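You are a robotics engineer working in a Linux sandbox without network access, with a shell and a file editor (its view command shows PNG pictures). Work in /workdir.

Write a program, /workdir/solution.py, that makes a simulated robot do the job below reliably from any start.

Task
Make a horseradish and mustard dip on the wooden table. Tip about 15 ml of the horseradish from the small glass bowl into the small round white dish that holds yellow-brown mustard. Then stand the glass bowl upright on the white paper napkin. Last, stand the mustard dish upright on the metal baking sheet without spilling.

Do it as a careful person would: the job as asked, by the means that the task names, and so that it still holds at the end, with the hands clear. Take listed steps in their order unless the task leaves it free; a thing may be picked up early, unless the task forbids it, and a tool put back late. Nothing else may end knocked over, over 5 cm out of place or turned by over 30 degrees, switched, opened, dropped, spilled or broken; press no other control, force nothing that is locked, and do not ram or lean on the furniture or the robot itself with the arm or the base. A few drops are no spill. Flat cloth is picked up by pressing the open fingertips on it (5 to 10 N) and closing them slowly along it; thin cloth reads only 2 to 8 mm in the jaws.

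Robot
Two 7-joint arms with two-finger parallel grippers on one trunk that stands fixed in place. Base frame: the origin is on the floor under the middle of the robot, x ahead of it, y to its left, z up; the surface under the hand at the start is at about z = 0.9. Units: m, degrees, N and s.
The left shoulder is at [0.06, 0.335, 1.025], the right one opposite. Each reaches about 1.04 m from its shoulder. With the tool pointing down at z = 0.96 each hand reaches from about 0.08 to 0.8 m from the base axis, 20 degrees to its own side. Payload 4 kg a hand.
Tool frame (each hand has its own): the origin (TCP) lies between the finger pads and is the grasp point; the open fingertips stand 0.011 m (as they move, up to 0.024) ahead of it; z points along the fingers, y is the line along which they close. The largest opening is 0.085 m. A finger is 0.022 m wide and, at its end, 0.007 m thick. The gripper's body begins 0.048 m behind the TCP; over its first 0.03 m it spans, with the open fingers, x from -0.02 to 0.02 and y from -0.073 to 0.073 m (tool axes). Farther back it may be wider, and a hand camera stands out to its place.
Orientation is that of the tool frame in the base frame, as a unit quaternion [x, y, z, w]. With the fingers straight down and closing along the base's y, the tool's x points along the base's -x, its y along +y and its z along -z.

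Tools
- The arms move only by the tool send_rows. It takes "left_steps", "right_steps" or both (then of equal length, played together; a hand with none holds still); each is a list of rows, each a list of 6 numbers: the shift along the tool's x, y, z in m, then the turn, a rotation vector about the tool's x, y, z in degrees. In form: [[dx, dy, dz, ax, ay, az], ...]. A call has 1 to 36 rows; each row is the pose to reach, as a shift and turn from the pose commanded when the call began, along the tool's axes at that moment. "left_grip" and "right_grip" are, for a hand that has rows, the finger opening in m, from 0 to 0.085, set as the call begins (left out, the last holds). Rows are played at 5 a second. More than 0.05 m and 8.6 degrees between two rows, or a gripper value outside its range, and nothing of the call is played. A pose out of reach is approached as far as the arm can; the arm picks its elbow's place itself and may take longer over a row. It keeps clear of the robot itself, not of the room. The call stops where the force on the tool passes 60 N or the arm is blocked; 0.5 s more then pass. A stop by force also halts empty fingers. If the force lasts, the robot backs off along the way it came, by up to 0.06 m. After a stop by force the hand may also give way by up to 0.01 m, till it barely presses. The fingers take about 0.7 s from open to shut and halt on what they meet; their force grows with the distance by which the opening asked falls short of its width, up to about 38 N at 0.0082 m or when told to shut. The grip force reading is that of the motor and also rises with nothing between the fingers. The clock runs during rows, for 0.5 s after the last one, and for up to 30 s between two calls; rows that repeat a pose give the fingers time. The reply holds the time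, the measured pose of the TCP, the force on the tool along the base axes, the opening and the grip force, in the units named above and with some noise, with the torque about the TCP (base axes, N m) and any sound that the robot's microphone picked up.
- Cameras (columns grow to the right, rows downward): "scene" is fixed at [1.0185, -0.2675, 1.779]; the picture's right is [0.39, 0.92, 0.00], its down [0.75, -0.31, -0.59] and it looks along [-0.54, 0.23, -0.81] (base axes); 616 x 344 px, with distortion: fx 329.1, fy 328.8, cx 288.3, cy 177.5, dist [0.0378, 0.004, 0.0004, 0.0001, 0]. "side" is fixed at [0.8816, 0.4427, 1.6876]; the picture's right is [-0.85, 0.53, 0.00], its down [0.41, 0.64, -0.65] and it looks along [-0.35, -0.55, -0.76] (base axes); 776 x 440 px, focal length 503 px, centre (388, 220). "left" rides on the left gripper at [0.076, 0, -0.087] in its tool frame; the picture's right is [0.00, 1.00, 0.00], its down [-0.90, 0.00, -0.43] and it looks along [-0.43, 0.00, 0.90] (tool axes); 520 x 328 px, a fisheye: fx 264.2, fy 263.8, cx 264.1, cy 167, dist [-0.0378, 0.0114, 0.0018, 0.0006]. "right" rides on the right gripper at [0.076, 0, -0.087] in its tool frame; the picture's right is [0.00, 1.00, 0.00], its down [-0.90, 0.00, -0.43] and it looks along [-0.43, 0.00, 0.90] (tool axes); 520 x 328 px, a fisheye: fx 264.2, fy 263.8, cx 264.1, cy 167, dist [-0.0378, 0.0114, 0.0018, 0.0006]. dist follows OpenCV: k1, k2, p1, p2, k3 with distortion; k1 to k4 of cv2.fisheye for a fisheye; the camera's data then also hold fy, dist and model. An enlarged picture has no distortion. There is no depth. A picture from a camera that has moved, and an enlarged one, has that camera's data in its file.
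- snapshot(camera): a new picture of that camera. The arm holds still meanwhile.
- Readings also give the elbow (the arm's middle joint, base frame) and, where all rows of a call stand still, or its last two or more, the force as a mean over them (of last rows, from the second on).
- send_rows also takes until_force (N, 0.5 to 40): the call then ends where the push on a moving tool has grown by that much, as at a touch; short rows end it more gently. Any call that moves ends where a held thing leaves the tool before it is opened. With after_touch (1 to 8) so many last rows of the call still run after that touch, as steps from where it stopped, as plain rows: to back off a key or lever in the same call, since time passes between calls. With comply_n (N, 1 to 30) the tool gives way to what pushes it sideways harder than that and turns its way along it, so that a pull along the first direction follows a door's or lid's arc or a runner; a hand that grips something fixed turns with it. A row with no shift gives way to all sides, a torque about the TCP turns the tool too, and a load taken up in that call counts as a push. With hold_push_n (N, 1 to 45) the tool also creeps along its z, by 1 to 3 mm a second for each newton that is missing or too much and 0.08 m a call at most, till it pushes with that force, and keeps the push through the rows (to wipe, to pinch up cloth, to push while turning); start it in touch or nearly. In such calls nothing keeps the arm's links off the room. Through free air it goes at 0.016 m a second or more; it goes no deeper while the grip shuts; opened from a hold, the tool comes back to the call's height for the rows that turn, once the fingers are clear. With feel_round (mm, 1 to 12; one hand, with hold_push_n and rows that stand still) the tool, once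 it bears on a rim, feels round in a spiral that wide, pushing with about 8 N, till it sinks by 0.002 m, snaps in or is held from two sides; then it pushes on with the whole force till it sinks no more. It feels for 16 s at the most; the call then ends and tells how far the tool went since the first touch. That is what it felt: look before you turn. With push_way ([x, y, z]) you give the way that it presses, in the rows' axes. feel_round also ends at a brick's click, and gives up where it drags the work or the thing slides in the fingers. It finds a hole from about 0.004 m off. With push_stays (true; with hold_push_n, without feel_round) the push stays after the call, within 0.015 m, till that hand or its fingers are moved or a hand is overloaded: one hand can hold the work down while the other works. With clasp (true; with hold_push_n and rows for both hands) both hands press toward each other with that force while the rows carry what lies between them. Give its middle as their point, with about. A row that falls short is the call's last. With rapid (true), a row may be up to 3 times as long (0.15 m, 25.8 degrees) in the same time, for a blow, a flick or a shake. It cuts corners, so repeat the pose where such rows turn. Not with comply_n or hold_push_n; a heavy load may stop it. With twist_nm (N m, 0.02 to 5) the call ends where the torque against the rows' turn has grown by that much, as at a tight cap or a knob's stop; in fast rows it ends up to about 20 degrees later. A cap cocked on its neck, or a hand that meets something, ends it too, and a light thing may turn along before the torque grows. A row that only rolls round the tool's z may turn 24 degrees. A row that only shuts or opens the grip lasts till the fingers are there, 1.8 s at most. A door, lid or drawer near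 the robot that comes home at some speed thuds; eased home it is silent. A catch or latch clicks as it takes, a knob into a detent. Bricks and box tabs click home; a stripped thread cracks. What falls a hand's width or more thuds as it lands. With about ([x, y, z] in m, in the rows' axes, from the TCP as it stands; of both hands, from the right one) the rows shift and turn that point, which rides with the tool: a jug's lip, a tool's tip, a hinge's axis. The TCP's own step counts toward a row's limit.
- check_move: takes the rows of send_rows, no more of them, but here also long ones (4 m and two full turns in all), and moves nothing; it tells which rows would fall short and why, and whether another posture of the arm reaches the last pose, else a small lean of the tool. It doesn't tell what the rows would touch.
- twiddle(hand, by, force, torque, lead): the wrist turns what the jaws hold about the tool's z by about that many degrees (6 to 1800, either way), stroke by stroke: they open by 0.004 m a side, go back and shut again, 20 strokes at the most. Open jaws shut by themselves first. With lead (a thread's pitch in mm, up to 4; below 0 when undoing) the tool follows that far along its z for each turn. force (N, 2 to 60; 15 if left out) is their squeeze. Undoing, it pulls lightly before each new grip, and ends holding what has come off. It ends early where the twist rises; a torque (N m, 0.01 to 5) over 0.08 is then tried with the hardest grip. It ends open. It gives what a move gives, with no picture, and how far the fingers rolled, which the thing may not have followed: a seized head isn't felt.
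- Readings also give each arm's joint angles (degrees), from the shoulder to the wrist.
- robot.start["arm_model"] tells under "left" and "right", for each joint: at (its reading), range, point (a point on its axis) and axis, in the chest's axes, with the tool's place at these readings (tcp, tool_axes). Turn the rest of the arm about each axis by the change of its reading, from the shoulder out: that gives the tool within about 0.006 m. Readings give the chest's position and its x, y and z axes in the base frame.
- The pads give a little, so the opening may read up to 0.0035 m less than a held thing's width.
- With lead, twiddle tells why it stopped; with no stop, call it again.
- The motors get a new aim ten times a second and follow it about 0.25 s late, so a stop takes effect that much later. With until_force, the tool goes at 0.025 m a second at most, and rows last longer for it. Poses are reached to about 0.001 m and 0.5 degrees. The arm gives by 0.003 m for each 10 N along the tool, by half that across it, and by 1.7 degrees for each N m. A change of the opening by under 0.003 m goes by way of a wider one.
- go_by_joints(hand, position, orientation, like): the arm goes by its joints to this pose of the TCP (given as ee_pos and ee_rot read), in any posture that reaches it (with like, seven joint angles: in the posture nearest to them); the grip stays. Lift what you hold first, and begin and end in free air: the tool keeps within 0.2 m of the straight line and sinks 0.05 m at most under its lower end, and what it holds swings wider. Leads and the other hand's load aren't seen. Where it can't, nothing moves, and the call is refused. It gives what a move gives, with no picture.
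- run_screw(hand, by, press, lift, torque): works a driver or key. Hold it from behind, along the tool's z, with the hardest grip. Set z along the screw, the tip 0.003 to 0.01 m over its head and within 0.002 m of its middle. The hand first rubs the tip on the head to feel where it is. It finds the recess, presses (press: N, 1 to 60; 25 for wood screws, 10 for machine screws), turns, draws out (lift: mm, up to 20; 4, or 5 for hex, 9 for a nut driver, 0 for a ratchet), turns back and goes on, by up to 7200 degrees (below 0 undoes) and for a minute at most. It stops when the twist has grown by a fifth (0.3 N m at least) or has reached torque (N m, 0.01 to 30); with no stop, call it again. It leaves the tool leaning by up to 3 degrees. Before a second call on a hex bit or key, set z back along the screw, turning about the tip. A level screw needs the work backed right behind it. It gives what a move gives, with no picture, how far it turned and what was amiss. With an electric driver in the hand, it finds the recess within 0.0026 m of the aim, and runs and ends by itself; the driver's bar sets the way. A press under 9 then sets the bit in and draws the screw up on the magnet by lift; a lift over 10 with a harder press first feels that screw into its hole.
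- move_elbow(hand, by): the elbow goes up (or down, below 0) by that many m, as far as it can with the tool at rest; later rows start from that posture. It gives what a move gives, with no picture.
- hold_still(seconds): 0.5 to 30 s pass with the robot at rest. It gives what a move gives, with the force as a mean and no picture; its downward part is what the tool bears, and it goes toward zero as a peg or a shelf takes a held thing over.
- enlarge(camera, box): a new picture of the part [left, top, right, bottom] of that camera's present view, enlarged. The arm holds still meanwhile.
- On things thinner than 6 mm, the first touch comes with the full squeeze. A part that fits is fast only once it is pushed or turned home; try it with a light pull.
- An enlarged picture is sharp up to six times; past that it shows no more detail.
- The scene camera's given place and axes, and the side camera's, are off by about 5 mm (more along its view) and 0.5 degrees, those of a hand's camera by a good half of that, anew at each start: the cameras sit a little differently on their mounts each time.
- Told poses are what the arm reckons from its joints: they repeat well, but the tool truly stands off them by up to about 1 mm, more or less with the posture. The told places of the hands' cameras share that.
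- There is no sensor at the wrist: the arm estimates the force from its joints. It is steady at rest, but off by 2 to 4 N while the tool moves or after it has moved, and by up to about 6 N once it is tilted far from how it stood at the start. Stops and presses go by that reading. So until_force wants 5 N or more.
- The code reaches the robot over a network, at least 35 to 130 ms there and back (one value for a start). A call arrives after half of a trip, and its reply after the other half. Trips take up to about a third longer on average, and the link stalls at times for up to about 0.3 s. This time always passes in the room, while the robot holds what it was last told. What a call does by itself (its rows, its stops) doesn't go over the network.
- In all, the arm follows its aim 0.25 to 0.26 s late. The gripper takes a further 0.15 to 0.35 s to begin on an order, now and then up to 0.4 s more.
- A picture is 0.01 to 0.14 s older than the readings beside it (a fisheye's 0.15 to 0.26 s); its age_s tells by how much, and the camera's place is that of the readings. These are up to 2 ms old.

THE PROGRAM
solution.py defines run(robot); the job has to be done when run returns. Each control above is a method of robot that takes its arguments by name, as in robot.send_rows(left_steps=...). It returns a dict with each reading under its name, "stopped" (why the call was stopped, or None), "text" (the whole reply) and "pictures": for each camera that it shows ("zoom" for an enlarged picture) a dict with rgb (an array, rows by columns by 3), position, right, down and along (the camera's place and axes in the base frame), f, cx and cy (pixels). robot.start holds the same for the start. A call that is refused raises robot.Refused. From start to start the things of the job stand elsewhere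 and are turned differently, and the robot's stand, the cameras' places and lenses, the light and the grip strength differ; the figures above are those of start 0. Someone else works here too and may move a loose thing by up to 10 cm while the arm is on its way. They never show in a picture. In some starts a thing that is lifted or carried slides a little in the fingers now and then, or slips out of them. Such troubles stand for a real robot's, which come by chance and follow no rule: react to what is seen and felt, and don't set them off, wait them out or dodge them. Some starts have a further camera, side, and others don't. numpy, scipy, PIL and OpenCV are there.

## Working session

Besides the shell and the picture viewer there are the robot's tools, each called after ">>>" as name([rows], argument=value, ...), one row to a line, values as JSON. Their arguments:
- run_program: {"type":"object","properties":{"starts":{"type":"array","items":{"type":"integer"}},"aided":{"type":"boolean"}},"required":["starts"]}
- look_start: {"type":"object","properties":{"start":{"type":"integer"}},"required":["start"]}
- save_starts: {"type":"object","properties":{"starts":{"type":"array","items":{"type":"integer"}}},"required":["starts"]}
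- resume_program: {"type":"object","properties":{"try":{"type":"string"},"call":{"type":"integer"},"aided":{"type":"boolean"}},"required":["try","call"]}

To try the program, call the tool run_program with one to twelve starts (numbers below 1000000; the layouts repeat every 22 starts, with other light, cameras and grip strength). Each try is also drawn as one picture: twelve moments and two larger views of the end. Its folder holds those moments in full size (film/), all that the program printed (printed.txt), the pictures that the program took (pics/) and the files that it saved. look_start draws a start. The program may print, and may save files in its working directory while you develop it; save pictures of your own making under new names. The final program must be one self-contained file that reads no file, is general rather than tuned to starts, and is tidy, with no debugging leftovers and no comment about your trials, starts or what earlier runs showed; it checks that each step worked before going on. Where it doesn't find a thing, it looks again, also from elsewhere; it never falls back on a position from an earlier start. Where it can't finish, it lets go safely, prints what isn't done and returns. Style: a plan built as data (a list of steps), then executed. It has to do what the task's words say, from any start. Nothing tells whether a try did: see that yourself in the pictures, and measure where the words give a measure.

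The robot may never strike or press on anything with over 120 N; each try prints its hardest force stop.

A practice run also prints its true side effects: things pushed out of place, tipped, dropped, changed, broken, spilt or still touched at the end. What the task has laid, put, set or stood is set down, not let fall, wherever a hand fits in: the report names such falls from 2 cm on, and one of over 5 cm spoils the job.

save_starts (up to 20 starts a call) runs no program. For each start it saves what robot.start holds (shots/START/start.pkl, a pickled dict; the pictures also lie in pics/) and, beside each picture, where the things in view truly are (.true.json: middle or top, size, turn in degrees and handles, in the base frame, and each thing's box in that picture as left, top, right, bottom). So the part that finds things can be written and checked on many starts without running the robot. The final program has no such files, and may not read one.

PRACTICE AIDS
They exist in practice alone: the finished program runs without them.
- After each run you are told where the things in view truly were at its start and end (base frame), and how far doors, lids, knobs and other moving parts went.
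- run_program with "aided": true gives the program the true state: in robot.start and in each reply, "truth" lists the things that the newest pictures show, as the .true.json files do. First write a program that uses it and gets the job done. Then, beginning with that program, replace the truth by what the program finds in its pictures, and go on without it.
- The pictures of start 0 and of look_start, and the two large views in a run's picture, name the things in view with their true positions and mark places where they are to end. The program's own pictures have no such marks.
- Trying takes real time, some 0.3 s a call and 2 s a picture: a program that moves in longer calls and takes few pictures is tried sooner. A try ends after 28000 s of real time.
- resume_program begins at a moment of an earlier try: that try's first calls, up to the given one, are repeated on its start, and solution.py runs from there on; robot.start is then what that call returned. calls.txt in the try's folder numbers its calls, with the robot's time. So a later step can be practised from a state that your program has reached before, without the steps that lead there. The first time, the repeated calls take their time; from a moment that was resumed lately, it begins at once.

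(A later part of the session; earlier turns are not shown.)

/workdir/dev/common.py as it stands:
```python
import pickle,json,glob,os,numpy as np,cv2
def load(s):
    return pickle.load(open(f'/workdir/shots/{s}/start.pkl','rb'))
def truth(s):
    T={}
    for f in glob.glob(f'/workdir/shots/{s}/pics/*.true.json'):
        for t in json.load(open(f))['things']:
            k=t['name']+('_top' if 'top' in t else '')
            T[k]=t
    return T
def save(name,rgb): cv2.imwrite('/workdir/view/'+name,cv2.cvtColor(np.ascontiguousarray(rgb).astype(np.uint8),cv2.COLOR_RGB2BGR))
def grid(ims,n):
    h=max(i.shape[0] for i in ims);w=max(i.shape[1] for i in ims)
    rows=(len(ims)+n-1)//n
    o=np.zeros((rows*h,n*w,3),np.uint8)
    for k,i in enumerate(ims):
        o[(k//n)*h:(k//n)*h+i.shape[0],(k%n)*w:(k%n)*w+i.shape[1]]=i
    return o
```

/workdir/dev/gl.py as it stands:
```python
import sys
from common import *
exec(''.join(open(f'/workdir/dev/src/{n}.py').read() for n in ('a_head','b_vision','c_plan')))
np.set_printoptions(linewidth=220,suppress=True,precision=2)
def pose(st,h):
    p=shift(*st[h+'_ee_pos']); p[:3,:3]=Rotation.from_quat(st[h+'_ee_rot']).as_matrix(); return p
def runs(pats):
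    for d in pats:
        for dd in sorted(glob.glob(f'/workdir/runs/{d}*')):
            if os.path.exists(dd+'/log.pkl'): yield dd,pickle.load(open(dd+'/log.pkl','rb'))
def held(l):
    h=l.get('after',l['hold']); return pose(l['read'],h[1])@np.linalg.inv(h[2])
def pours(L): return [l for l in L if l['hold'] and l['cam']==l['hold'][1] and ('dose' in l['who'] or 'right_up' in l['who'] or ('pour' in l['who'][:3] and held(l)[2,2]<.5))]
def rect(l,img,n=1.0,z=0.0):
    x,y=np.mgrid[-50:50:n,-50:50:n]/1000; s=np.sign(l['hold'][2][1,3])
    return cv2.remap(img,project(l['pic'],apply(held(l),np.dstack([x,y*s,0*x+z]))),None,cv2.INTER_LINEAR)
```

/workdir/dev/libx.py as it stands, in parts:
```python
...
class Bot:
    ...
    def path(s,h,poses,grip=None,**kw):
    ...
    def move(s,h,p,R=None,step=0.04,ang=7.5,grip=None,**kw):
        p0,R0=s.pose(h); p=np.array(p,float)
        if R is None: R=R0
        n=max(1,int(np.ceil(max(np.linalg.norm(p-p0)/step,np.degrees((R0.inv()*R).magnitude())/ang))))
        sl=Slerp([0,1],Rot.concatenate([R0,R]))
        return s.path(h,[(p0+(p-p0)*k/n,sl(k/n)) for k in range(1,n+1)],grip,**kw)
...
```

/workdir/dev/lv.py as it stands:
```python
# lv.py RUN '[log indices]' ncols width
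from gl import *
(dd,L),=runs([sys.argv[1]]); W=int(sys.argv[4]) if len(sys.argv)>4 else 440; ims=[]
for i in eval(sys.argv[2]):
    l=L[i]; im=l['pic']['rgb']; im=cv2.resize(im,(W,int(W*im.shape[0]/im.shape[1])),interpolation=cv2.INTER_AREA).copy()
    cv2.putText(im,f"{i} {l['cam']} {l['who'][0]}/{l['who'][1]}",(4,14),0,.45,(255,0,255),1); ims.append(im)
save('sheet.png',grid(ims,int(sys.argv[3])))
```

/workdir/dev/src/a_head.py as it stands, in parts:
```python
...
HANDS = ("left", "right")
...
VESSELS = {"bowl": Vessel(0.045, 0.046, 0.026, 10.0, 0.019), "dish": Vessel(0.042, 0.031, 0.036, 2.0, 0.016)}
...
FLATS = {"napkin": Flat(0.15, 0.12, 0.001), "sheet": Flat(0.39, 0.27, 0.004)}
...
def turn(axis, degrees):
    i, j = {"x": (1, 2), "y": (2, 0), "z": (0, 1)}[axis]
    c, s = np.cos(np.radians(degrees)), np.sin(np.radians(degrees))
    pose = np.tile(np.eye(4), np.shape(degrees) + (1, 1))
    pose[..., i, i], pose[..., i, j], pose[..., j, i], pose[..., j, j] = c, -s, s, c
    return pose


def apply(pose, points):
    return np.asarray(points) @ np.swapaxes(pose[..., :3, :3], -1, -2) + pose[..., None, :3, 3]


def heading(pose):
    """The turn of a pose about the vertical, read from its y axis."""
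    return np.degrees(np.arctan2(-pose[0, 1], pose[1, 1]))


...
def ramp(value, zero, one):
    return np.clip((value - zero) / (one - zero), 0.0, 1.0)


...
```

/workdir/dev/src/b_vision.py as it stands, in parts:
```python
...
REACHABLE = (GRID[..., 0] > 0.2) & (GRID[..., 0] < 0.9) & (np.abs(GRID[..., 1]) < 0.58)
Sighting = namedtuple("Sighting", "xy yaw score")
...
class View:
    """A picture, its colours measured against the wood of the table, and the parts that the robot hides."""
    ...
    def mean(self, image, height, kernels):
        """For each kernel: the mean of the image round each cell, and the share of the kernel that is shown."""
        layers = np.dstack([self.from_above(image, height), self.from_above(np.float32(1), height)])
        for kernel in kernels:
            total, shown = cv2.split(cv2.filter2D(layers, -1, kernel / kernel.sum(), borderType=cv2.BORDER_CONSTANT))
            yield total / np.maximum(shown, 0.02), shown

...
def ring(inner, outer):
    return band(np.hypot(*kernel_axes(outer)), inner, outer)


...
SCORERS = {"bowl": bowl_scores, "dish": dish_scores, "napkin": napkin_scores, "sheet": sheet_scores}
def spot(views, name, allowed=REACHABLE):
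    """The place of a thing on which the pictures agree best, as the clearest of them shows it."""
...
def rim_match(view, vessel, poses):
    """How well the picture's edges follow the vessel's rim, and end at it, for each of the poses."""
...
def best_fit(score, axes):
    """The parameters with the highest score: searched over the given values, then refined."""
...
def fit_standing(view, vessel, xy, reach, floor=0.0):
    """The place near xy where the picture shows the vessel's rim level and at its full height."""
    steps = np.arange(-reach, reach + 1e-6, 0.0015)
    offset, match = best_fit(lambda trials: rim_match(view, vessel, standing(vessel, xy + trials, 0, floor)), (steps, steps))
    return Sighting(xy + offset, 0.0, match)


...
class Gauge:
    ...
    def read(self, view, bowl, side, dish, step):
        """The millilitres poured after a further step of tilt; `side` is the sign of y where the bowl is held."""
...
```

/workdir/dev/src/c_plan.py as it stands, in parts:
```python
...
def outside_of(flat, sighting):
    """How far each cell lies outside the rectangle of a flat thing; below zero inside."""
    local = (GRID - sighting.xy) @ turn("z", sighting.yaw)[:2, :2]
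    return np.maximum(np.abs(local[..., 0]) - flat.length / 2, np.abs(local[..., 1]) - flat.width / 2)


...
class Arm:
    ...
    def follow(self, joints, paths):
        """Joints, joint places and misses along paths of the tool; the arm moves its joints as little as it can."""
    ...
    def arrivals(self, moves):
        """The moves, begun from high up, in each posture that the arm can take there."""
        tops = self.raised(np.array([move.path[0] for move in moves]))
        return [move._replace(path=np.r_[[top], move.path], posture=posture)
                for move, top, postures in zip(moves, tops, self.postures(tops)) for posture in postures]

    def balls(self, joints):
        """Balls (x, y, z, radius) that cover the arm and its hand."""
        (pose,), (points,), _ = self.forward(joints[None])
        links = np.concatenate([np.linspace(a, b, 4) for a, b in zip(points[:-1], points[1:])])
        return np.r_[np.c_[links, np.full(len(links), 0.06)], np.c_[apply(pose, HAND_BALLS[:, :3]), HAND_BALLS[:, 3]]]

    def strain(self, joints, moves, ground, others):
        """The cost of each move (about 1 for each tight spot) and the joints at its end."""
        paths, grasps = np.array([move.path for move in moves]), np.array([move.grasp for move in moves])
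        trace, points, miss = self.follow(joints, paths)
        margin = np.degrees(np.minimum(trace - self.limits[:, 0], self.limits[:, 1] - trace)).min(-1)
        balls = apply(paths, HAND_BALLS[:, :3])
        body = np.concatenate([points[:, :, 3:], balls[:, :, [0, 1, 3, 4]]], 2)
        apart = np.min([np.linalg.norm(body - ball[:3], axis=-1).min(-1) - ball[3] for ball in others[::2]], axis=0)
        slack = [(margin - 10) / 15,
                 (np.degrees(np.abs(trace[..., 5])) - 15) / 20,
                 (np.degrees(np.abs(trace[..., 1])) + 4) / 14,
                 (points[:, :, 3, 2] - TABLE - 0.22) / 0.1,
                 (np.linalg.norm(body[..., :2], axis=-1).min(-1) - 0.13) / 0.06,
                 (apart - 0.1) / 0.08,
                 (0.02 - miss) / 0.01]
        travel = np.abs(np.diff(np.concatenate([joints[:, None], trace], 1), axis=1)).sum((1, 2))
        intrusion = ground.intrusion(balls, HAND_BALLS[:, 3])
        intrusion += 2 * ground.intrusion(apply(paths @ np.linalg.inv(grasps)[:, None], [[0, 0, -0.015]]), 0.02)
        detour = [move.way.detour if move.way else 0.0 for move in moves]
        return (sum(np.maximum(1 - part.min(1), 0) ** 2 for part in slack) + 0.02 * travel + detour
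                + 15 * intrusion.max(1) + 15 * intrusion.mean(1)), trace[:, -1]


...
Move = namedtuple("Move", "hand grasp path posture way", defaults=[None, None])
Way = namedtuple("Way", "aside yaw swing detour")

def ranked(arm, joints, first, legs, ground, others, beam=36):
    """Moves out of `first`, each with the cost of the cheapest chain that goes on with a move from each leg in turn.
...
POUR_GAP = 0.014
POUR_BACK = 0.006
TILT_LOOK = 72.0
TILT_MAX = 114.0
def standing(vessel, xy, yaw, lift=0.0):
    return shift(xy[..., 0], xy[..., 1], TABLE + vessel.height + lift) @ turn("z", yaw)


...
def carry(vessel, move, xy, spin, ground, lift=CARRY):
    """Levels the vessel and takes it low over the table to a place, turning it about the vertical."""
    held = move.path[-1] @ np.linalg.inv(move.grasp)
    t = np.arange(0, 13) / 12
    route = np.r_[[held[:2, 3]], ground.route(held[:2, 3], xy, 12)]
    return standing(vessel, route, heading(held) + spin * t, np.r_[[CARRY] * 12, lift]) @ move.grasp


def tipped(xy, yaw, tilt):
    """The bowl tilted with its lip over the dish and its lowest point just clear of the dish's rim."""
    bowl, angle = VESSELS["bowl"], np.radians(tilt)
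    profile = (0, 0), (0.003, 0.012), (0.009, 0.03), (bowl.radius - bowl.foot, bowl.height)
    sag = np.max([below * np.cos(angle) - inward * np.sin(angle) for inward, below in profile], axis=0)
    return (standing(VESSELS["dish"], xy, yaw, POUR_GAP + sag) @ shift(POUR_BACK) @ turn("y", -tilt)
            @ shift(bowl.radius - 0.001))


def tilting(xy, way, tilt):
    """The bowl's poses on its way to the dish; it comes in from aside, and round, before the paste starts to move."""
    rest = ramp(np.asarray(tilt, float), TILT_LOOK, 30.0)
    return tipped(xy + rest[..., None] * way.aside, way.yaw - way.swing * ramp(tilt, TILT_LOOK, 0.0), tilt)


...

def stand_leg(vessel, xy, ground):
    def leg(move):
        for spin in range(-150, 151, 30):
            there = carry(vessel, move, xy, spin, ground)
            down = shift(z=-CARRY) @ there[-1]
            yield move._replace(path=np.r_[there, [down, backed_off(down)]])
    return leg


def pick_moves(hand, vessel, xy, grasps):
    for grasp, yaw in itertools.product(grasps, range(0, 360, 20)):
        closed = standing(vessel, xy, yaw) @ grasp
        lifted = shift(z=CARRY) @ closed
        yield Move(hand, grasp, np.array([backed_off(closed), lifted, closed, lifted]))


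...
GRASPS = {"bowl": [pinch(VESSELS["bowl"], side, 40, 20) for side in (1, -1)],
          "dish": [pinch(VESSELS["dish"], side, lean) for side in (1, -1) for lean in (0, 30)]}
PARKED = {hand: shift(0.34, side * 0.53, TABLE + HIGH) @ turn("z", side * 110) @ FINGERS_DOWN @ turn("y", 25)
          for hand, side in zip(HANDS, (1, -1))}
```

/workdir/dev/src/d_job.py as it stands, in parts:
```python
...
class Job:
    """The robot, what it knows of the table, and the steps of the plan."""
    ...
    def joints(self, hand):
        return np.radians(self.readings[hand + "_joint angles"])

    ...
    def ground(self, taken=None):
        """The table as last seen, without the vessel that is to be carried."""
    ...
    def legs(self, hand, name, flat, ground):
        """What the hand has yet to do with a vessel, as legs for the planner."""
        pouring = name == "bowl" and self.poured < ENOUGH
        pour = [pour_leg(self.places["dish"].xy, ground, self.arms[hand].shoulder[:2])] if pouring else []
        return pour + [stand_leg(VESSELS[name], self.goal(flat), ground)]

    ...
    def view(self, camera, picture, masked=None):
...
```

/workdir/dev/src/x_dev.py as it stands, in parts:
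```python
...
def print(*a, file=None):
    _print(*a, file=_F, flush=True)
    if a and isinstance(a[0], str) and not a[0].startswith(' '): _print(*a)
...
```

```bash
cd /workdir/dev; cp -r src src_020; python - <<'EOF'
p='src/c_plan.py'; s=open(p).read()
a=s.index('def tipped('); b=s.index('def stand_leg(')
new='''def tipped(xy, way, tilt):
    """The bowl's poses just clear of the dish, with whatever may fall from its lip over the dish's mouth.

    From TILT_LOOK on it tips straight over its lip; up to there it also comes round by the way's swing.
    """
    bowl, tilt = VESSELS["bowl"], np.asarray(tilt, float)
    first = Rotation.from_matrix((turn("z", way.swing) @ turn("y", -TILT_LOOK))[:3, :3]).as_rotvec()
    poses = turn("y", -np.maximum(tilt - TILT_LOOK, 0))
    poses[..., :3, :3] = Rotation.from_rotvec(ramp(tilt, 0, TILT_LOOK)[..., None] * first).as_matrix() @ poses[..., :3, :3]
    poses = turn("z", way.yaw - way.swing) @ poses
    cos, sin = poses[..., 2, 2], np.hypot(poses[..., 2, 0], poses[..., 2, 1])
    lowest = np.max([below * cos + radius * sin for radius, below in BOWL_PROFILE], axis=0)
    drip = DRIP_LEVEL + ramp(tilt, TILT_LOOK / 3, TILT_LOOK)[..., None] * (DRIP_TIPPED - DRIP_LEVEL)
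    return standing(VESSELS["dish"], xy - apply(poses, drip[..., None, :])[..., 0, :2], 0, POUR_GAP + lowest) @ poses


def pour_leg(xy, ground):
    def leg(move):
        yaw = heading(move.path[-1] @ np.linalg.inv(move.grasp))
        for spin in range(-180, 181, 20):
            start = tipped(xy, Way(yaw + spin, 0), 0.0)
            there = carry(VESSELS["bowl"], move, start[:2, 3], spin, ground)
            for swing in range(-160, 161, 40):
                way = Way(yaw + spin + swing, swing)
                tilts = tipped(xy, way, np.r_[0:73:9, 90, 108, 90, 72:-1:-9]) @ move.grasp
                yield move._replace(path=np.r_[there, tilts], way=way)
    return leg


'''
s=s[:a]+new+s[b:]
s=s.replace('''POUR_BACK = 0.006
''','''BOWL_PROFILE = (0.044, 0.0), (0.041, 0.012), (0.035, 0.03), (0.025, 0.046)
DRIP_LEVEL, DRIP_TIPPED = np.array([[-0.030, 0, -0.02], [-0.044, 0, 0.006]])
''')
s=s.replace('Way = namedtuple("Way", "aside yaw swing detour")','Way = namedtuple("Way", "yaw swing")')
s=s.replace('detour = [move.way.detour if move.way else 0.0 for move in moves]','detour = [abs(move.way.swing) / 300 if move.way else 0.0 for move in moves]')
s=s.replace('bowl, tilt = VESSELS["bowl"], np.asarray(tilt, float)','tilt = np.asarray(tilt, float)')
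open(p,'w').write(s)
p='src/d_job.py'; s=open(p).read()
s=s.replace('tilting(','tipped(').replace('pour_leg(self.places["dish"].xy, ground, self.arms[hand].shoulder[:2])','pour_leg(self.places["dish"].xy, ground)')
open(p,'w').write(s)
EOF
cat > tp3.py <<'EOF'
import sys,time,types
from common import *
cv2.setNumThreads(1)
src=sys.argv[1]
exec(''.join(open(f'{src}/{n}.py').read() for n in ('a_head','b_vision','c_plan','d_job')))
np.set_printoptions(linewidth=200,suppress=True,precision=2)
NM={'bowl':'small glass bowl','dish':'mustard dish','napkin':'paper napkin','sheet':'baking sheet'}
for s in eval(sys.argv[2]):
    st=load(s);T=truth(s); job=Job(types.SimpleNamespace(start=st))
    for n in NM:
        job.places[n]=Sighting(np.array(T[NM[n]]['centre'][:2]),T[NM[n]].get('yaw',0) or 0,1)
    job.readings=dict(st)
    for h in HANDS:
        ms=job.arms[h].arrivals([Move(h,np.eye(4),PARKED[h][None])]); m=min(ms,key=lambda m:np.abs(m.posture-job.joints(h)).sum())
        job.parked[h]=m.posture; job.readings[h+'_joint angles']=np.degrees(m.posture)
    g=job.ground('bowl'); t=time.process_time(); best=[]
    for h in HANDS:
        o,=set(HANDS)-{h}; arm=job.arms[h]; ob=job.arms[o].balls(job.parked[o]); legs=job.legs(h,'bowl','napkin',g)
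        r=ranked(arm,job.joints(h),arm.arrivals(list(pick_moves(h,VESSELS['bowl'],job.places['bowl'].xy,GRASPS['bowl']))),legs,g,ob)
        c,m=min(r,key=lambda x:x[0]); best.append((c,h,m,legs,ob))
    t=time.process_time()-t
    c,h,m,legs,ob=min(best,key=lambda x:x[0]); arm=job.arms[h]
    q=arm.follow(m.posture[None],m.path[None])[0][0,-1]
    r=ranked(arm,q,list(legs[0](m._replace(posture=q))),legs[1:],g,ob); c2,m2=min(r,key=lambda x:x[0])
    tr,P,miss=arm.follow(q[None],m2.path[None]); mg=np.degrees(np.minimum(tr-arm.limits[:,0],arm.limits[:,1]-tr)).min()
    print(s,'dish',job.places['dish'].xy,'costs',np.array([b[0] for b in best]),h,'side',np.sign(m.grasp[1,3]),'%.2f'%c2,m2.way,'miss %.4f margin %.0f'%(miss.max(),mg),'%.0fs'%t,flush=True)
EOF
(timeout 560 python tp3.py src 'range(22)' > /tmp/new.txt 2>&1 &  timeout 560 python tp3.py src_020 'range(22)' > /tmp/old.txt 2>&1; wait); cat /tmp/old.txt | sed 's/np.float64//g' | cut -c1-190; echo; cat /tmp/new.txt| sed 's/np.float64//g' | cut -c1-190
```

```text
0 dish [ 0.4  -0.04] costs [1.81 1.71] right side -1.0 1.24 Way(aside=array([-0., -0.]), yaw=(140.0), swing=0, detour=0.0) miss 0.0001 margin 25 9s
1 dish [ 0.63 -0.04] costs [1.59 1.4 ] right side -1.0 1.12 Way(aside=array([-0., -0.]), yaw=(-50.0), swing=60, detour=0.1) miss 0.0002 margin 19 9s
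2 dish [ 0.37 -0.08] costs [5.67 4.46] right side 1.0 4.26 Way(aside=array([-0., -0.]), yaw=(-40.00000000000002), swing=0, detour=0.0) miss 0.0002 margin 18 9s
3 dish [0.42 0.13] costs [0.74 1.15] left side 1.0 0.46 Way(aside=array([-0.,  0.]), yaw=(-130.00000000000003), swing=0, detour=0.0) miss 0.0001 margin 30 9s
4 dish [0.71 0.1 ] costs [1.97 8.24] left side 1.0 1.53 Way(aside=array([-0.15,  0.05]), yaw=(30.0), swing=-60, detour=0.42000000000000004) miss 0.0002 margin 26 9s
5 dish [0.61 0.09] costs [0.71 1.62] left side 1.0 0.59 Way(aside=array([-0.,  0.]), yaw=(40.0), swing=-60, detour=0.1) miss 0.0001 margin 23 9s
6 dish [0.44 0.18] costs [0.79 1.52] left side -1.0 0.66 Way(aside=array([-0.,  0.]), yaw=(59.99999999999999), swing=0, detour=0.0) miss 0.0001 margin 19 9s
7 dish [0.48 0.01] costs [1.69 0.92] right side 1.0 0.69 Way(aside=array([-0., -0.]), yaw=(-50.00000000000003), swing=0, detour=0.0) miss 0.0000 margin 19 9s
8 dish [0.66 0.06] costs [1.22 2.83] left side -1.0 1.05 Way(aside=array([-0.07,  0.03]), yaw=(30.0), swing=-60, detour=0.26) miss 0.0002 margin 32 9s
9 dish [0.63 0.05] costs [1.18 2.52] left side 1.0 1.09 Way(aside=array([-0.07,  0.04]), yaw=(29.999999999999986), swing=-60, detour=0.26) miss 0.0001 margin 25 9s
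10 dish [0.4  0.07] costs [3.13 4.81] left side 1.0 2.78 Way(aside=array([-0.,  0.]), yaw=(-90.00000000000001), swing=0, detour=0.0) miss 0.0004 margin 11 8s
11 dish [0.55 0.27] costs [0.83 2.63] left side 1.0 0.59 Way(aside=array([-0.,  0.]), yaw=(-70.0), swing=60, detour=0.1) miss 0.0002 margin 33 8s
Traceback (most recent call last):
  File "/workdir/dev/tp3.py", line 11, in <module>
    job.places[n]=Sighting(np.array(T[NM[n]]['centre'][:2]),T[NM[n]].get('yaw',0) or 0,1)
                                    ~^^^^^^^
KeyError: 'baking sheet'

0 dish [ 0.4  -0.04] costs [1.07 0.96] right side -1.0 0.48 Way(yaw=(140.0), swing=0) miss 0.0000 margin 26 10s
1 dish [ 0.63 -0.04] costs [1.07 1.19] left side 1.0 0.90 Way(yaw=(19.999999999999986), swing=-80) miss 0.0001 margin 36 10s
2 dish [ 0.37 -0.08] costs [2.56 2.49] right side 1.0 2.28 Way(yaw=(-60.00000000000002), swing=0) miss 0.0000 margin 12 10s
3 dish [0.42 0.13] costs [0.98 1.18] left side 1.0 0.70 Way(yaw=(-120.0), swing=40) miss 0.0000 margin 26 10s
4 dish [0.71 0.1 ] costs [1.47 2.94] left side 1.0 1.03 Way(yaw=(20.0), swing=-80) miss 0.0004 margin 34 10s
5 dish [0.61 0.09] costs [0.79 0.99] left side 1.0 0.68 Way(yaw=(40.0), swing=-40) miss 0.0001 margin 31 10s
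6 dish [0.44 0.18] costs [0.75 1.64] left side -1.0 0.51 Way(yaw=(60.0), swing=0) miss 0.0001 margin 23 10s
7 dish [0.48 0.01] costs [1.56 1.39] right side 1.0 1.18 Way(yaw=(-59.99999999999999), swing=0) miss 0.0000 margin 12 10s
8 dish [0.66 0.06] costs [0.93 1.64] left side 1.0 0.79 Way(yaw=(40.0), swing=-40) miss 0.0001 margin 26 9s
9 dish [0.63 0.05] costs [0.97 0.99] left side 1.0 0.88 Way(yaw=(19.999999999999986), swing=-80) miss 0.0002 margin 36 10s
10 dish [0.4  0.07] costs [2.28 2.89] left side 1.0 1.94 Way(yaw=(-100.00000000000001), swing=0) miss 0.0002 margin 22 10s
11 dish [0.55 0.27] costs [0.63 2.02] left side 1.0 0.39 Way(yaw=(-80.0), swing=0) miss 0.0001 margin 24 10s
Traceback (most recent call last):
  File "/workdir/dev/tp3.py", line 11, in <module>
    job.places[n]=Sighting(np.array(T[NM[n]]['centre'][:2]),T[NM[n]].get('yaw',0) or 0,1)
                                    ~^^^^^^^
KeyError: 'baking sheet'
```

```bash
cd /workdir/dev; sed -i "s/    for n in NM:/    for n in ('bowl','dish','napkin'):/" tp3.py; (timeout 560 python tp3.py src 'range(12,22)' > /tmp/new.txt 2>&1 &  timeout 560 python tp3.py src_020 'range(12,22)' > /tmp/old.txt 2>&1; wait); cat /tmp/old.txt | sed 's/np.float64//g' | cut -c1-190; echo; cat /tmp/new.txt| sed 's/np.float64//g' | cut -c1-190
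```

```text
12 dish [ 0.76 -0.01] costs [1.96 2.45] left side 1.0 1.79 Way(aside=array([-0.22,  0.11]), yaw=(10.0), swing=-60, detour=0.58) miss 0.0012 margin 19 8s
13 dish [0.67 0.07] costs [1.4 6.3] left side 1.0 1.31 Way(aside=array([-0.15,  0.06]), yaw=(20.0), swing=-60, detour=0.42000000000000004) miss 0.0002 margin 25 9s
14 dish [ 0.71 -0.07] costs [2.13 1.66] right side 1.0 1.50 Way(aside=array([-0.07, -0.03]), yaw=(-30.0), swing=60, detour=0.26) miss 0.0002 margin 21 9s
15 dish [0.49 0.08] costs [1.21 1.31] left side 1.0 0.91 Way(aside=array([-0.,  0.]), yaw=(-100.0), swing=60, detour=0.1) miss 0.0003 margin 35 8s
16 dish [0.4  0.03] costs [3.92 3.53] right side 1.0 3.32 Way(aside=array([-0., -0.]), yaw=(-29.999999999999993), swing=0, detour=0.0) miss 0.0001 margin 23 8s
17 dish [ 0.64 -0.15] costs [1.78 1.17] right side -1.0 1.04 Way(aside=array([-0., -0.]), yaw=(-70.0), swing=60, detour=0.1) miss 0.0003 margin 20 8s
18 dish [ 0.71 -0.08] costs [2.71 2.03] right side 1.0 1.86 Way(aside=array([-0.07, -0.03]), yaw=(-30.0), swing=60, detour=0.26) miss 0.0003 margin 20 9s
19 dish [0.56 0.02] costs [1.05 1.48] left side 1.0 0.91 Way(aside=array([-0.,  0.]), yaw=(20.0), swing=-60, detour=0.1) miss 0.0002 margin 22 8s
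20 dish [0.51 0.03] costs [1.37 1.33] right side 1.0 1.11 Way(aside=array([-0., -0.]), yaw=(-50.00000000000003), swing=0, detour=0.0) miss 0.0001 margin 15 8s
21 dish [ 0.65 -0.  ] costs [2.39 4.35] left side 1.0 1.88 Way(aside=array([-0.07,  0.04]), yaw=(-110.00000000000003), swing=60, detour=0.26) miss 0.0008 margin 22 9s

12 dish [ 0.76 -0.01] costs [1.81 1.7 ] right side -1.0 1.40 Way(yaw=(340.0), swing=120) miss 0.0010 margin 23 10s
13 dish [0.67 0.07] costs [1.02 2.76] left side 1.0 0.93 Way(yaw=(20.0), swing=-80) miss 0.0002 margin 33 10s
14 dish [ 0.71 -0.07] costs [1.86 1.19] right side 1.0 1.01 Way(yaw=(-20.00000000000003), swing=80) miss 0.0005 margin 34 10s
15 dish [0.49 0.08] costs [1.31 0.9 ] right side -1.0 0.58 Way(yaw=(-240.00000000000003), swing=-40) miss 0.0000 margin 39 9s
16 dish [0.4  0.03] costs [1.82 2.75] left side -1.0 1.56 Way(yaw=(240.0), swing=160) miss 0.0000 margin 32 9s
17 dish [ 0.64 -0.15] costs [1.68 1.08] right side -1.0 0.93 Way(yaw=(-40.0), swing=80) miss 0.0001 margin 37 10s
18 dish [ 0.71 -0.08] costs [2.39 1.17] right side -1.0 1.01 Way(yaw=(-40.0), swing=80) miss 0.0001 margin 34 9s
19 dish [0.56 0.02] costs [1.03 1.03] left side 1.0 0.88 Way(yaw=(20.0), swing=-80) miss 0.0002 margin 41 10s
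20 dish [0.51 0.03] costs [1.48 0.99] right side 1.0 0.76 Way(yaw=(-20.00000000000003), swing=40) miss 0.0001 margin 40 10s
21 dish [ 0.65 -0.  ] costs [2.   1.17] right side -1.0 0.99 Way(yaw=(-40.0), swing=80) miss 0.0001 margin 31 10s
```

```bash
cd /workdir/dev; grep -n "" ../runs/020_start20/dev.txt | sed -n '/find_room\|sight sheet x1/,$p' | cut -c1-170 | head -70; python - <<'EOF'
from gl import *
(dd,L),=runs(['020_start20'])
for i,l in enumerate(L):
    if i>44: print(i,l['cam'],l['who'][:3],l['truth'].get('dish'))
    if i>62: break
EOF
```

```text
79:  t124 sight sheet x1 xy [ 0.556 -0.188] yaw 0 score 0.93 err [0. 3.] (1.3s)
80:  t124 rank cost [4.04, 4.12] n 38 (0.8s)
81:  t130 travel right side 0 [-93.1, 19.6, -57.1, 78.0, -7.6, 98.6, 105.9] (0.0s)
82:  t134 travel left side 1 [-20.6, 23.3, -48.0, 73.5, -11.7, 81.3, 77.9] (0.0s)
83:  t136 sight dish x1 xy [0.504 0.032] yaw 0 score 0.68 err [-6. -1.] (0.1s)
84:  t136 measure dish xy [0.5072 0.0267] yaw 0 score 0.67 err [-3. -6.] (0.2s)
85:  t138 sight dish x1 xy [0.508 0.028] yaw 0 score 0.57 err [-2. -5.] (0.1s)
86:  t138 measure dish xy [0.5065 0.0285] yaw 0 score 0.60 err [-3. -4.] (0.1s)
87:   guarded False dz -0.0000 [-0.1, 0.2, 3.9]
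88:   [42] hold t146 w0.0064 dish 0.69 change [-0.  0.  0.] 0 deg, tilt 0 true 4  true-believed [-6. -0.  2.]
89:  t146 rank cost [3.75] n 7 (0.0s)
90:  t158 travel left side 0 [-93.2, 19.7, -57.1, 77.9, -7.7, 98.6, 106.1] (0.0s)
91:  t158 sight dish x2 None (0.1s)
92:  t158 rank cost [0.61, 0.1] n 44 (0.0s)
93:  t164 travel right side 0 [-43.0, 14.5, -76.3, 77.1, 11.6, 89.5, 14.1] (0.0s)
94:  t164 sight dish x3 None (0.2s)
95:  t164 rank cost [0.11, 0.04] n 64 (0.0s)
96:  t166 travel right side 0 [-6.4, 16.5, -70.0, 74.0, 18.1, 90.2, -15.0] (0.0s)
97:  t166 sight dish x3 None (0.1s)
98:  t166 rank cost [0.12, 141.11] n 32 (0.0s)
99:  t174 travel right side 0 [-93.9, 20.0, -58.7, 78.0, -6.9, 98.3, 105.2] (0.0s)
100:  t179 travel left side 0 [-47.8, -14.9, -37.2, 91.8, -10.6, 90.2, 9.7] (0.0s)
101:  t179 sight dish x3 None (0.2s)
102:  t179 rank cost [134.63, 0.12] n 32 (0.0s)
103:  t185 travel left side 0 [-93.4, 19.6, -57.5, 78.0, -7.5, 98.5, 105.6] (0.0s)
104:  t191 travel right side 0 [-47.6, -14.7, -37.2, 91.6, -10.4, 90.3, 9.8] (0.0s)
105:  t191 sight dish x3 None (0.1s)
106:  t191 rank cost [0.83, 0.78] n 16 (0.0s)
107:  t195 travel right side 0 [14.6, 31.9, -31.9, 43.1, 15.7, 98.2, 7.9] (0.0s)
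108:  t195 sight dish x3 None (0.1s)
109:  t195 rank cost [0.15, 522.04] n 20 (0.0s)
110:  t201 travel right side 0 [-93.0, 19.1, -56.3, 78.3, -8.1, 98.4, 106.5] (0.0s)
111:  t208 travel left side 0 [-19.7, 24.0, -42.5, 58.1, 19.2, 93.6, -16.1] (0.0s)
112:  t208 sight dish x3 None (0.1s)
113:  t208 rank cost [521.49, 0.15] n 20 (0.0s)
114:  t215 travel left side 0 [-93.9, 19.6, -58.0, 78.2, -7.4, 98.2, 105.8] (0.0s)
115:  t222 travel right side 0 [-19.6, 24.2, -42.8, 57.8, 19.5, 93.9, -16.1] (0.0s)
116:  t222 sight dish x3 None (0.1s)
117:stand the mustard dish on the baking sheet: the dish wasn't found
118:  t222 rank cost [3.64, 3.14] n 31 (0.6s)
119:  t225 travel right side -1 [4.5, 22.2, -42.7, 65.4, 16.4, 99.0, -42.7] (0.0s)
120:  t227 sight dish x1 None (0.0s)
121:  t227 measure dish None (0.1s)
122:  t237 travel right side 0 [-93.7, 20.0, -58.4, 77.9, -7.1, 98.6, 105.3] (0.0s)
123:  t237 sight dish x2 None (0.1s)
124:  t237 rank cost [0.62, 0.1] n 44 (0.0s)
125:  t243 travel right side 0 [-42.9, 14.5, -76.2, 77.2, 11.8, 89.4, 14.0] (0.0s)
126:  t243 sight dish x3 None (0.1s)
127:  t243 rank cost [0.11, 0.04] n 64 (0.0s)
128:  t245 travel right side 0 [-6.0, 16.4, -69.5, 74.0, 18.1, 90.2, -15.0] (0.0s)
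129:  t245 sight dish x3 None (0.1s)
130:  t245 rank cost [0.12, 141.11] n 32 (0.0s)
131:  t252 travel right side 0 [-94.5, 19.6, -58.7, 78.5, -7.4, 98.0, 105.8] (0.0s)
132:  t258 travel left side 0 [-47.2, -14.7, -36.8, 91.7, -10.4, 90.2, 9.6] (0.0s)
133:  t258 sight dish x3 None (0.1s)
134:  t258 rank cost [134.63, 0.12] n 32 (0.0s)
135:  t264 travel left side 0 [-93.4, 19.3, -57.0, 78.3, -7.8, 98.3, 106.2] (0.0s)
136:  t270 travel right side 0 [-47.2, -14.5, -36.7, 91.5, -10.6, 90.4, 9.5] (0.0s)
137:  t270 sight dish x3 None (0.1s)
138:  t270 rank cost [0.83, 0.78] n 16 (0.0s)
139:  t274 travel right side 0 [14.9, 31.8, -30.7, 43.0, 14.8, 98.3, 8.3] (0.0s)
140:  t274 sight dish x3 None (0.1s)
141:  t274 rank cost [0.15, 522.04] n 20 (0.0s)
142:  t280 travel right side 0 [-93.5, 19.2, -57.0, 78.3, -7.9, 98.3, 106.3] (0.0s)
143:  t286 travel left side 0 [-19.5, 24.2, -42.6, 57.8, 19.4, 93.9, -16.2] (0.0s)
144:  t286 sight dish x3 None (0.1s)
145:  t286 rank cost [521.49, 0.15] n 20 (0.0s)
146:  t294 travel left side 0 [-93.6, 19.4, -57.6, 78.3, -7.5, 98.1, 105.8] (0.0s)
147:  t301 travel right side 0 [-19.4, 23.7, -41.6, 58.1, 18.5, 93.5, -15.3] (0.0s)
148:  t301 sight dish x3 None (0.1s)
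45 right ['find', 'lose_hold', 'send'] {'name': 'mustard dish', 'centre': [0.456, -0.094, 0.926], 'size': [0.084, 0.084, 0.031], 'yaw': 129.0, 'tilt': 15, 'foot_top_z': [0.897, 0.956]}
46 scene ['look_round', 'find', 'lose_hold'] {'name': 'mustard dish', 'centre': [0.456, -0.094, 0.926], 'size': [0.084, 0.084, 0.031], 'yaw': 129.0, 'tilt': 15, 'foot_top_z': [0.897, 0.956]}
47 side ['look_round', 'find', 'lose_hold'] {'name': 'mustard dish', 'centre': [0.456, -0.094, 0.926], 'size': [0.084, 0.084, 0.031], 'yaw': 129.0, 'tilt': 15, 'foot_top_z': [0.897, 0.956]}
48 right ['find', 'lose_hold', 'send'] {'name': 'mustard dish', 'centre': [0.456, -0.094, 0.926], 'size': [0.084, 0.084, 0.031], 'yaw': 129.0, 'tilt': 15, 'foot_top_z': [0.897, 0.956]}
49 scene ['look_round', 'find', 'lose_hold'] {'name': 'mustard dish', 'centre': [0.456, -0.094, 0.926], 'size': [0.084, 0.084, 0.031], 'yaw': 129.0, 'tilt': 15, 'foot_top_z': [0.897, 0.956]}
50 side ['look_round', 'find', 'lose_hold'] {'name': 'mustard dish', 'centre': [0.456, -0.094, 0.926], 'size': [0.084, 0.084, 0.031], 'yaw': 129.0, 'tilt': 15, 'foot_top_z': [0.897, 0.956]}
51 left ['find', 'lose_hold', 'send'] {'name': 'mustard dish', 'centre': [0.456, -0.094, 0.926], 'size': [0.084, 0.084, 0.031], 'yaw': 129.0, 'tilt': 15, 'foot_top_z': [0.897, 0.956]}
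52 scene ['look_round', 'find', 'lose_hold'] {'name': 'mustard dish', 'centre': [0.456, -0.094, 0.926], 'size': [0.084, 0.084, 0.031], 'yaw': 129.0, 'tilt': 15, 'foot_top_z': [0.897, 0.956]}
53 side ['look_round', 'find', 'lose_hold'] {'name': 'mustard dish', 'centre': [0.456, -0.094, 0.926], 'size': [0.084, 0.084, 0.031], 'yaw': 129.0, 'tilt': 15, 'foot_top_z': [0.897, 0.956]}
54 right ['find', 'lose_hold', 'send'] {'name': 'mustard dish', 'centre': [0.456, -0.094, 0.926], 'size': [0.084, 0.084, 0.031], 'yaw': 129.0, 'tilt': 15, 'foot_top_z': [0.897, 0.956]}
55 scene ['look_round', 'find', 'lose_hold'] {'name': 'mustard dish', 'centre': [0.456, -0.094, 0.926], 'size': [0.084, 0.084, 0.031], 'yaw': 129.0, 'tilt': 15, 'foot_top_z': [0.897, 0.956]}
56 side ['look_round', 'find', 'lose_hold'] {'name': 'mustard dish', 'centre': [0.456, -0.094, 0.926], 'size': [0.084, 0.084, 0.031], 'yaw': 129.0, 'tilt': 15, 'foot_top_z': [0.897, 0.956]}
57 right ['find', 'lose_hold', 'send'] {'name': 'mustard dish', 'centre': [0.456, -0.094, 0.926], 'size': [0.084, 0.084, 0.031], 'yaw': 129.0, 'tilt': 15, 'foot_top_z': [0.897, 0.956]}
58 scene ['look_round', 'find', 'lose_hold'] {'name': 'mustard dish', 'centre': [0.456, -0.094, 0.926], 'size': [0.084, 0.084, 0.031], 'yaw': 129.0, 'tilt': 15, 'foot_top_z': [0.897, 0.956]}
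59 side ['look_round', 'find', 'lose_hold'] {'name': 'mustard dish', 'centre': [0.456, -0.094, 0.926], 'size': [0.084, 0.084, 0.031], 'yaw': 129.0, 'tilt': 15, 'foot_top_z': [0.897, 0.956]}
60 left ['find', 'lose_hold', 'send'] {'name': 'mustard dish', 'centre': [0.456, -0.094, 0.926], 'size': [0.084, 0.084, 0.031], 'yaw': 129.0, 'tilt': 15, 'foot_top_z': [0.897, 0.956]}
61 scene ['look_round', 'find', 'lose_hold'] {'name': 'mustard dish', 'centre': [0.456, -0.094, 0.926], 'size': [0.084, 0.084, 0.031], 'yaw': 129.0, 'tilt': 15, 'foot_top_z': [0.897, 0.956]}
62 side ['look_round', 'find', 'lose_hold'] {'name': 'mustard dish', 'centre': [0.456, -0.094, 0.926], 'size': [0.084, 0.084, 0.031], 'yaw': 129.0, 'tilt': 15, 'foot_top_z': [0.897, 0.956]}
63 right ['find', 'lose_hold', 'send'] {'name': 'mustard dish', 'centre': [0.456, -0.094, 0.926], 'size': [0.084, 0.084, 0.031], 'yaw': 129.0, 'tilt': 15, 'foot_top_z': [0.897, 0.956]}
```

```bash
cd /workdir/dev; python lv.py 020_start20 '[39,40,41,42,43,44,45,48,57]' 3 560
```

```text
(no output)
```

View /workdir/view/sheet.png

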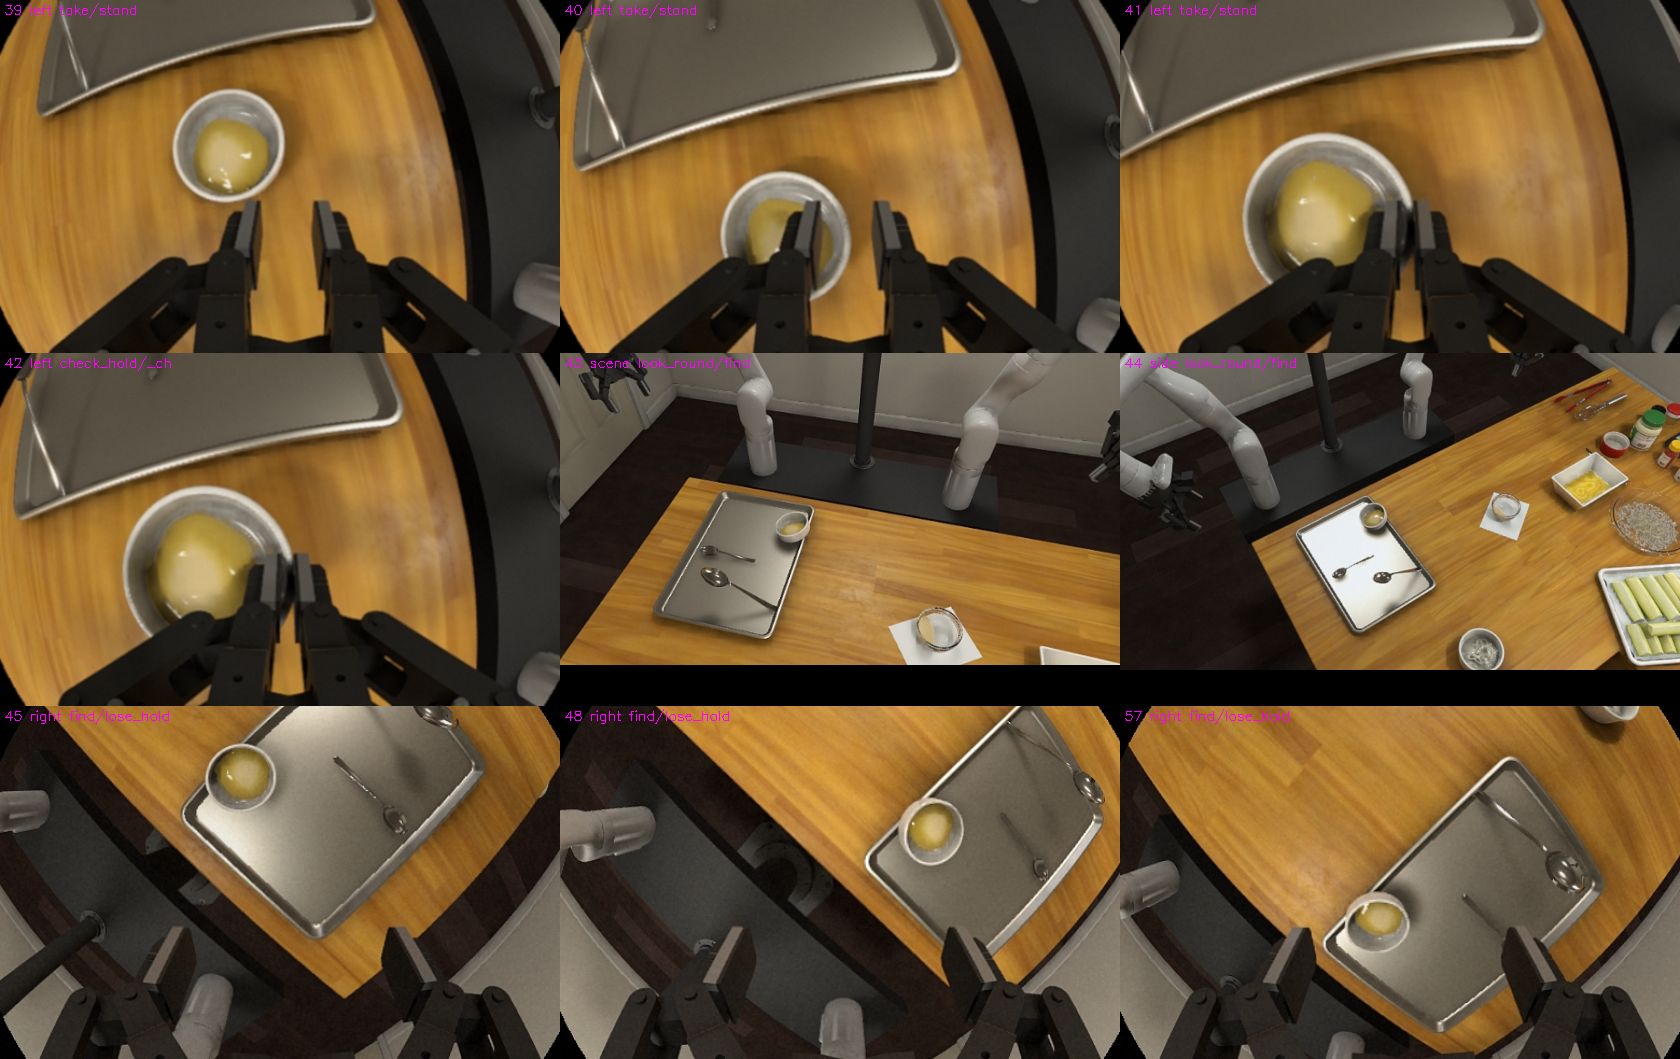

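```bash
cd /workdir/dev; cat > tl.py <<'EOF'
from gl import *
import time
def resting(vessel, xy, lean):
    rot = Rotation.from_rotvec(np.c_[np.atleast_2d(lean), np.zeros(len(np.atleast_2d(lean)))], degrees=True)
    a = rot.magnitude()
    P = standing(vessel, np.atleast_2d(xy), 0, vessel.foot*np.sin(a) - vessel.height*(1-np.cos(a)) + 0.002)
    P[:, :3, :3] = rot.as_matrix(); return P
def fit_resting(view, vessel, xy, reach, pen=0.004):
    steps = np.arange(-reach, reach + 1e-6, 0.002); leans = np.arange(-21, 22, 7.)
    f = lambda t: rim_match(view, vessel, resting(vessel, xy + t[:, :2], t[:, 2:])) - pen*np.hypot(t[:,2],t[:,3])
    return best_fit(f, (steps, steps, leans, leans))
def relaxed(view):
    white = ramp(view.pale, 0.55, 0.8)
    (rim, shown), = view.mean(white, 0.031, [ring(0.033, 0.040)])
    (filling, _), = view.mean(ramp(view.pale, 0.75, 0.5), 0.016, [ring(-1, 0.016)])
    yield 0.0, ramp(rim, 0.5, 1.0) * ramp(shown, 0.4, 0.8) * ramp(filling, 0.1, 0.6)
SCORERS['r']=relaxed
if __name__=='__main__':
  (dd,L),=runs(['020_start20'])
  for i in list(range(43,70)):
    l=L[i]; v=View(l['pic']); t=l['truth'].get('dish')
    if not t: continue
    c=np.array(t['centre'][:2]); s=spot([v],'r',REACHABLE&(outside_of(FLATS['sheet'],Sighting(*l['places']['sheet']))<0.04))
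    o='%d %s spot %.2f err %s'%(i,l['cam'],s.score,(1000*(s.xy-c)).round())
    if l['cam'] in HANDS:
        t0=time.time(); a=fit_standing(v,VESSELS['dish'],s.xy,.024); p,m=fit_resting(v,VESSELS['dish'],s.xy,.02)
        P=resting(VESSELS['dish'],s.xy+p[:2],p[2:])[0]; mid=apply(P,[[0,0,-.0155]])[0]
        o+=' level %.2f  lean %.2f %s err %s %.1fs dist %.2f'%(a.score,m,p[2:],(1000*(mid-t['centre'])).round(),time.time()-t0,np.linalg.norm(mid-l['pic']['position']))
    print(o,l['who'][0])
EOF
python tl.py
```

```text
43 scene spot 0.68 err [-28.  -2.] look_round
44 side spot 0.71 err [  0. -14.] look_round
45 right spot 0.58 err [ -4. -22.] level 0.64  lean 0.66 [6.47 0.21] err [ 5.  0. -5.] 0.5s dist 0.36 find
46 scene spot 0.67 err [-28.  -2.] look_round
47 side spot 0.71 err [  4. -10.] look_round
48 right spot 0.87 err [4. 2.] level 0.61  lean 0.66 [ 9.14 -4.74] err [ 2. -2. -2.] 0.3s dist 0.37 find
49 scene spot 0.67 err [-28.  -2.] look_round
50 side spot 0.69 err [ 4. -6.] look_round
51 left spot 0.24 err [96. 42.] level 0.18  lean 0.18 [-0.11 -0.12] err [83. 16. -8.] 0.4s dist 0.54 find
52 scene spot 0.58 err [-28.  -2.] look_round
53 side spot 0.72 err [  4. -10.] look_round
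54 right spot 0.54 err [ -4. -26.] level 0.56  lean 0.67 [ 24.22 -14.03] err [ 2. -0.  7.] 0.4s dist 0.41 find
55 scene spot 0.62 err [-28.  -2.] look_round
56 side spot 0.72 err [  4. -10.] look_round
57 right spot 0.67 err [ 20. -10.] level 0.55  lean 0.63 [ 9.63 -0.19] err [ 3. -1. -3.] 0.4s dist 0.39 find
58 scene spot 0.60 err [-28.  -2.] look_round
59 side spot 0.71 err [  0. -10.] look_round
60 left spot 0.40 err [ -96. -154.] level 0.08  lean 0.15 [ 20.32 -25.12] err [ -85. -125.    8.] 0.4s dist 0.67 find
61 scene spot 0.60 err [-28.  -2.] look_round
62 side spot 0.72 err [  4. -10.] look_round
63 right spot 0.60 err [ 12. -14.] level 0.44  lean 0.58 [11.95 10.66] err [1. 3. 1.] 0.4s dist 0.44 find
64 scene spot 0.62 err [-28.  -2.] look_round
65 side spot 0.72 err [  4. -10.] look_round
66 right spot 0.72 err [-96. -34.] level 0.31  lean 0.30 [-0.16  0.29] err [-98. -28.  -8.] 0.5s dist 0.26 take
67 scene spot 0.62 err [-28.  -2.] look_round
68 side spot 0.72 err [  4. -10.] look_round
69 right spot 0.57 err [ -4. -22.] level 0.63  lean 0.66 [5.76 1.93] err [ 4. -1. -5.] 0.4s dist 0.36 find
```

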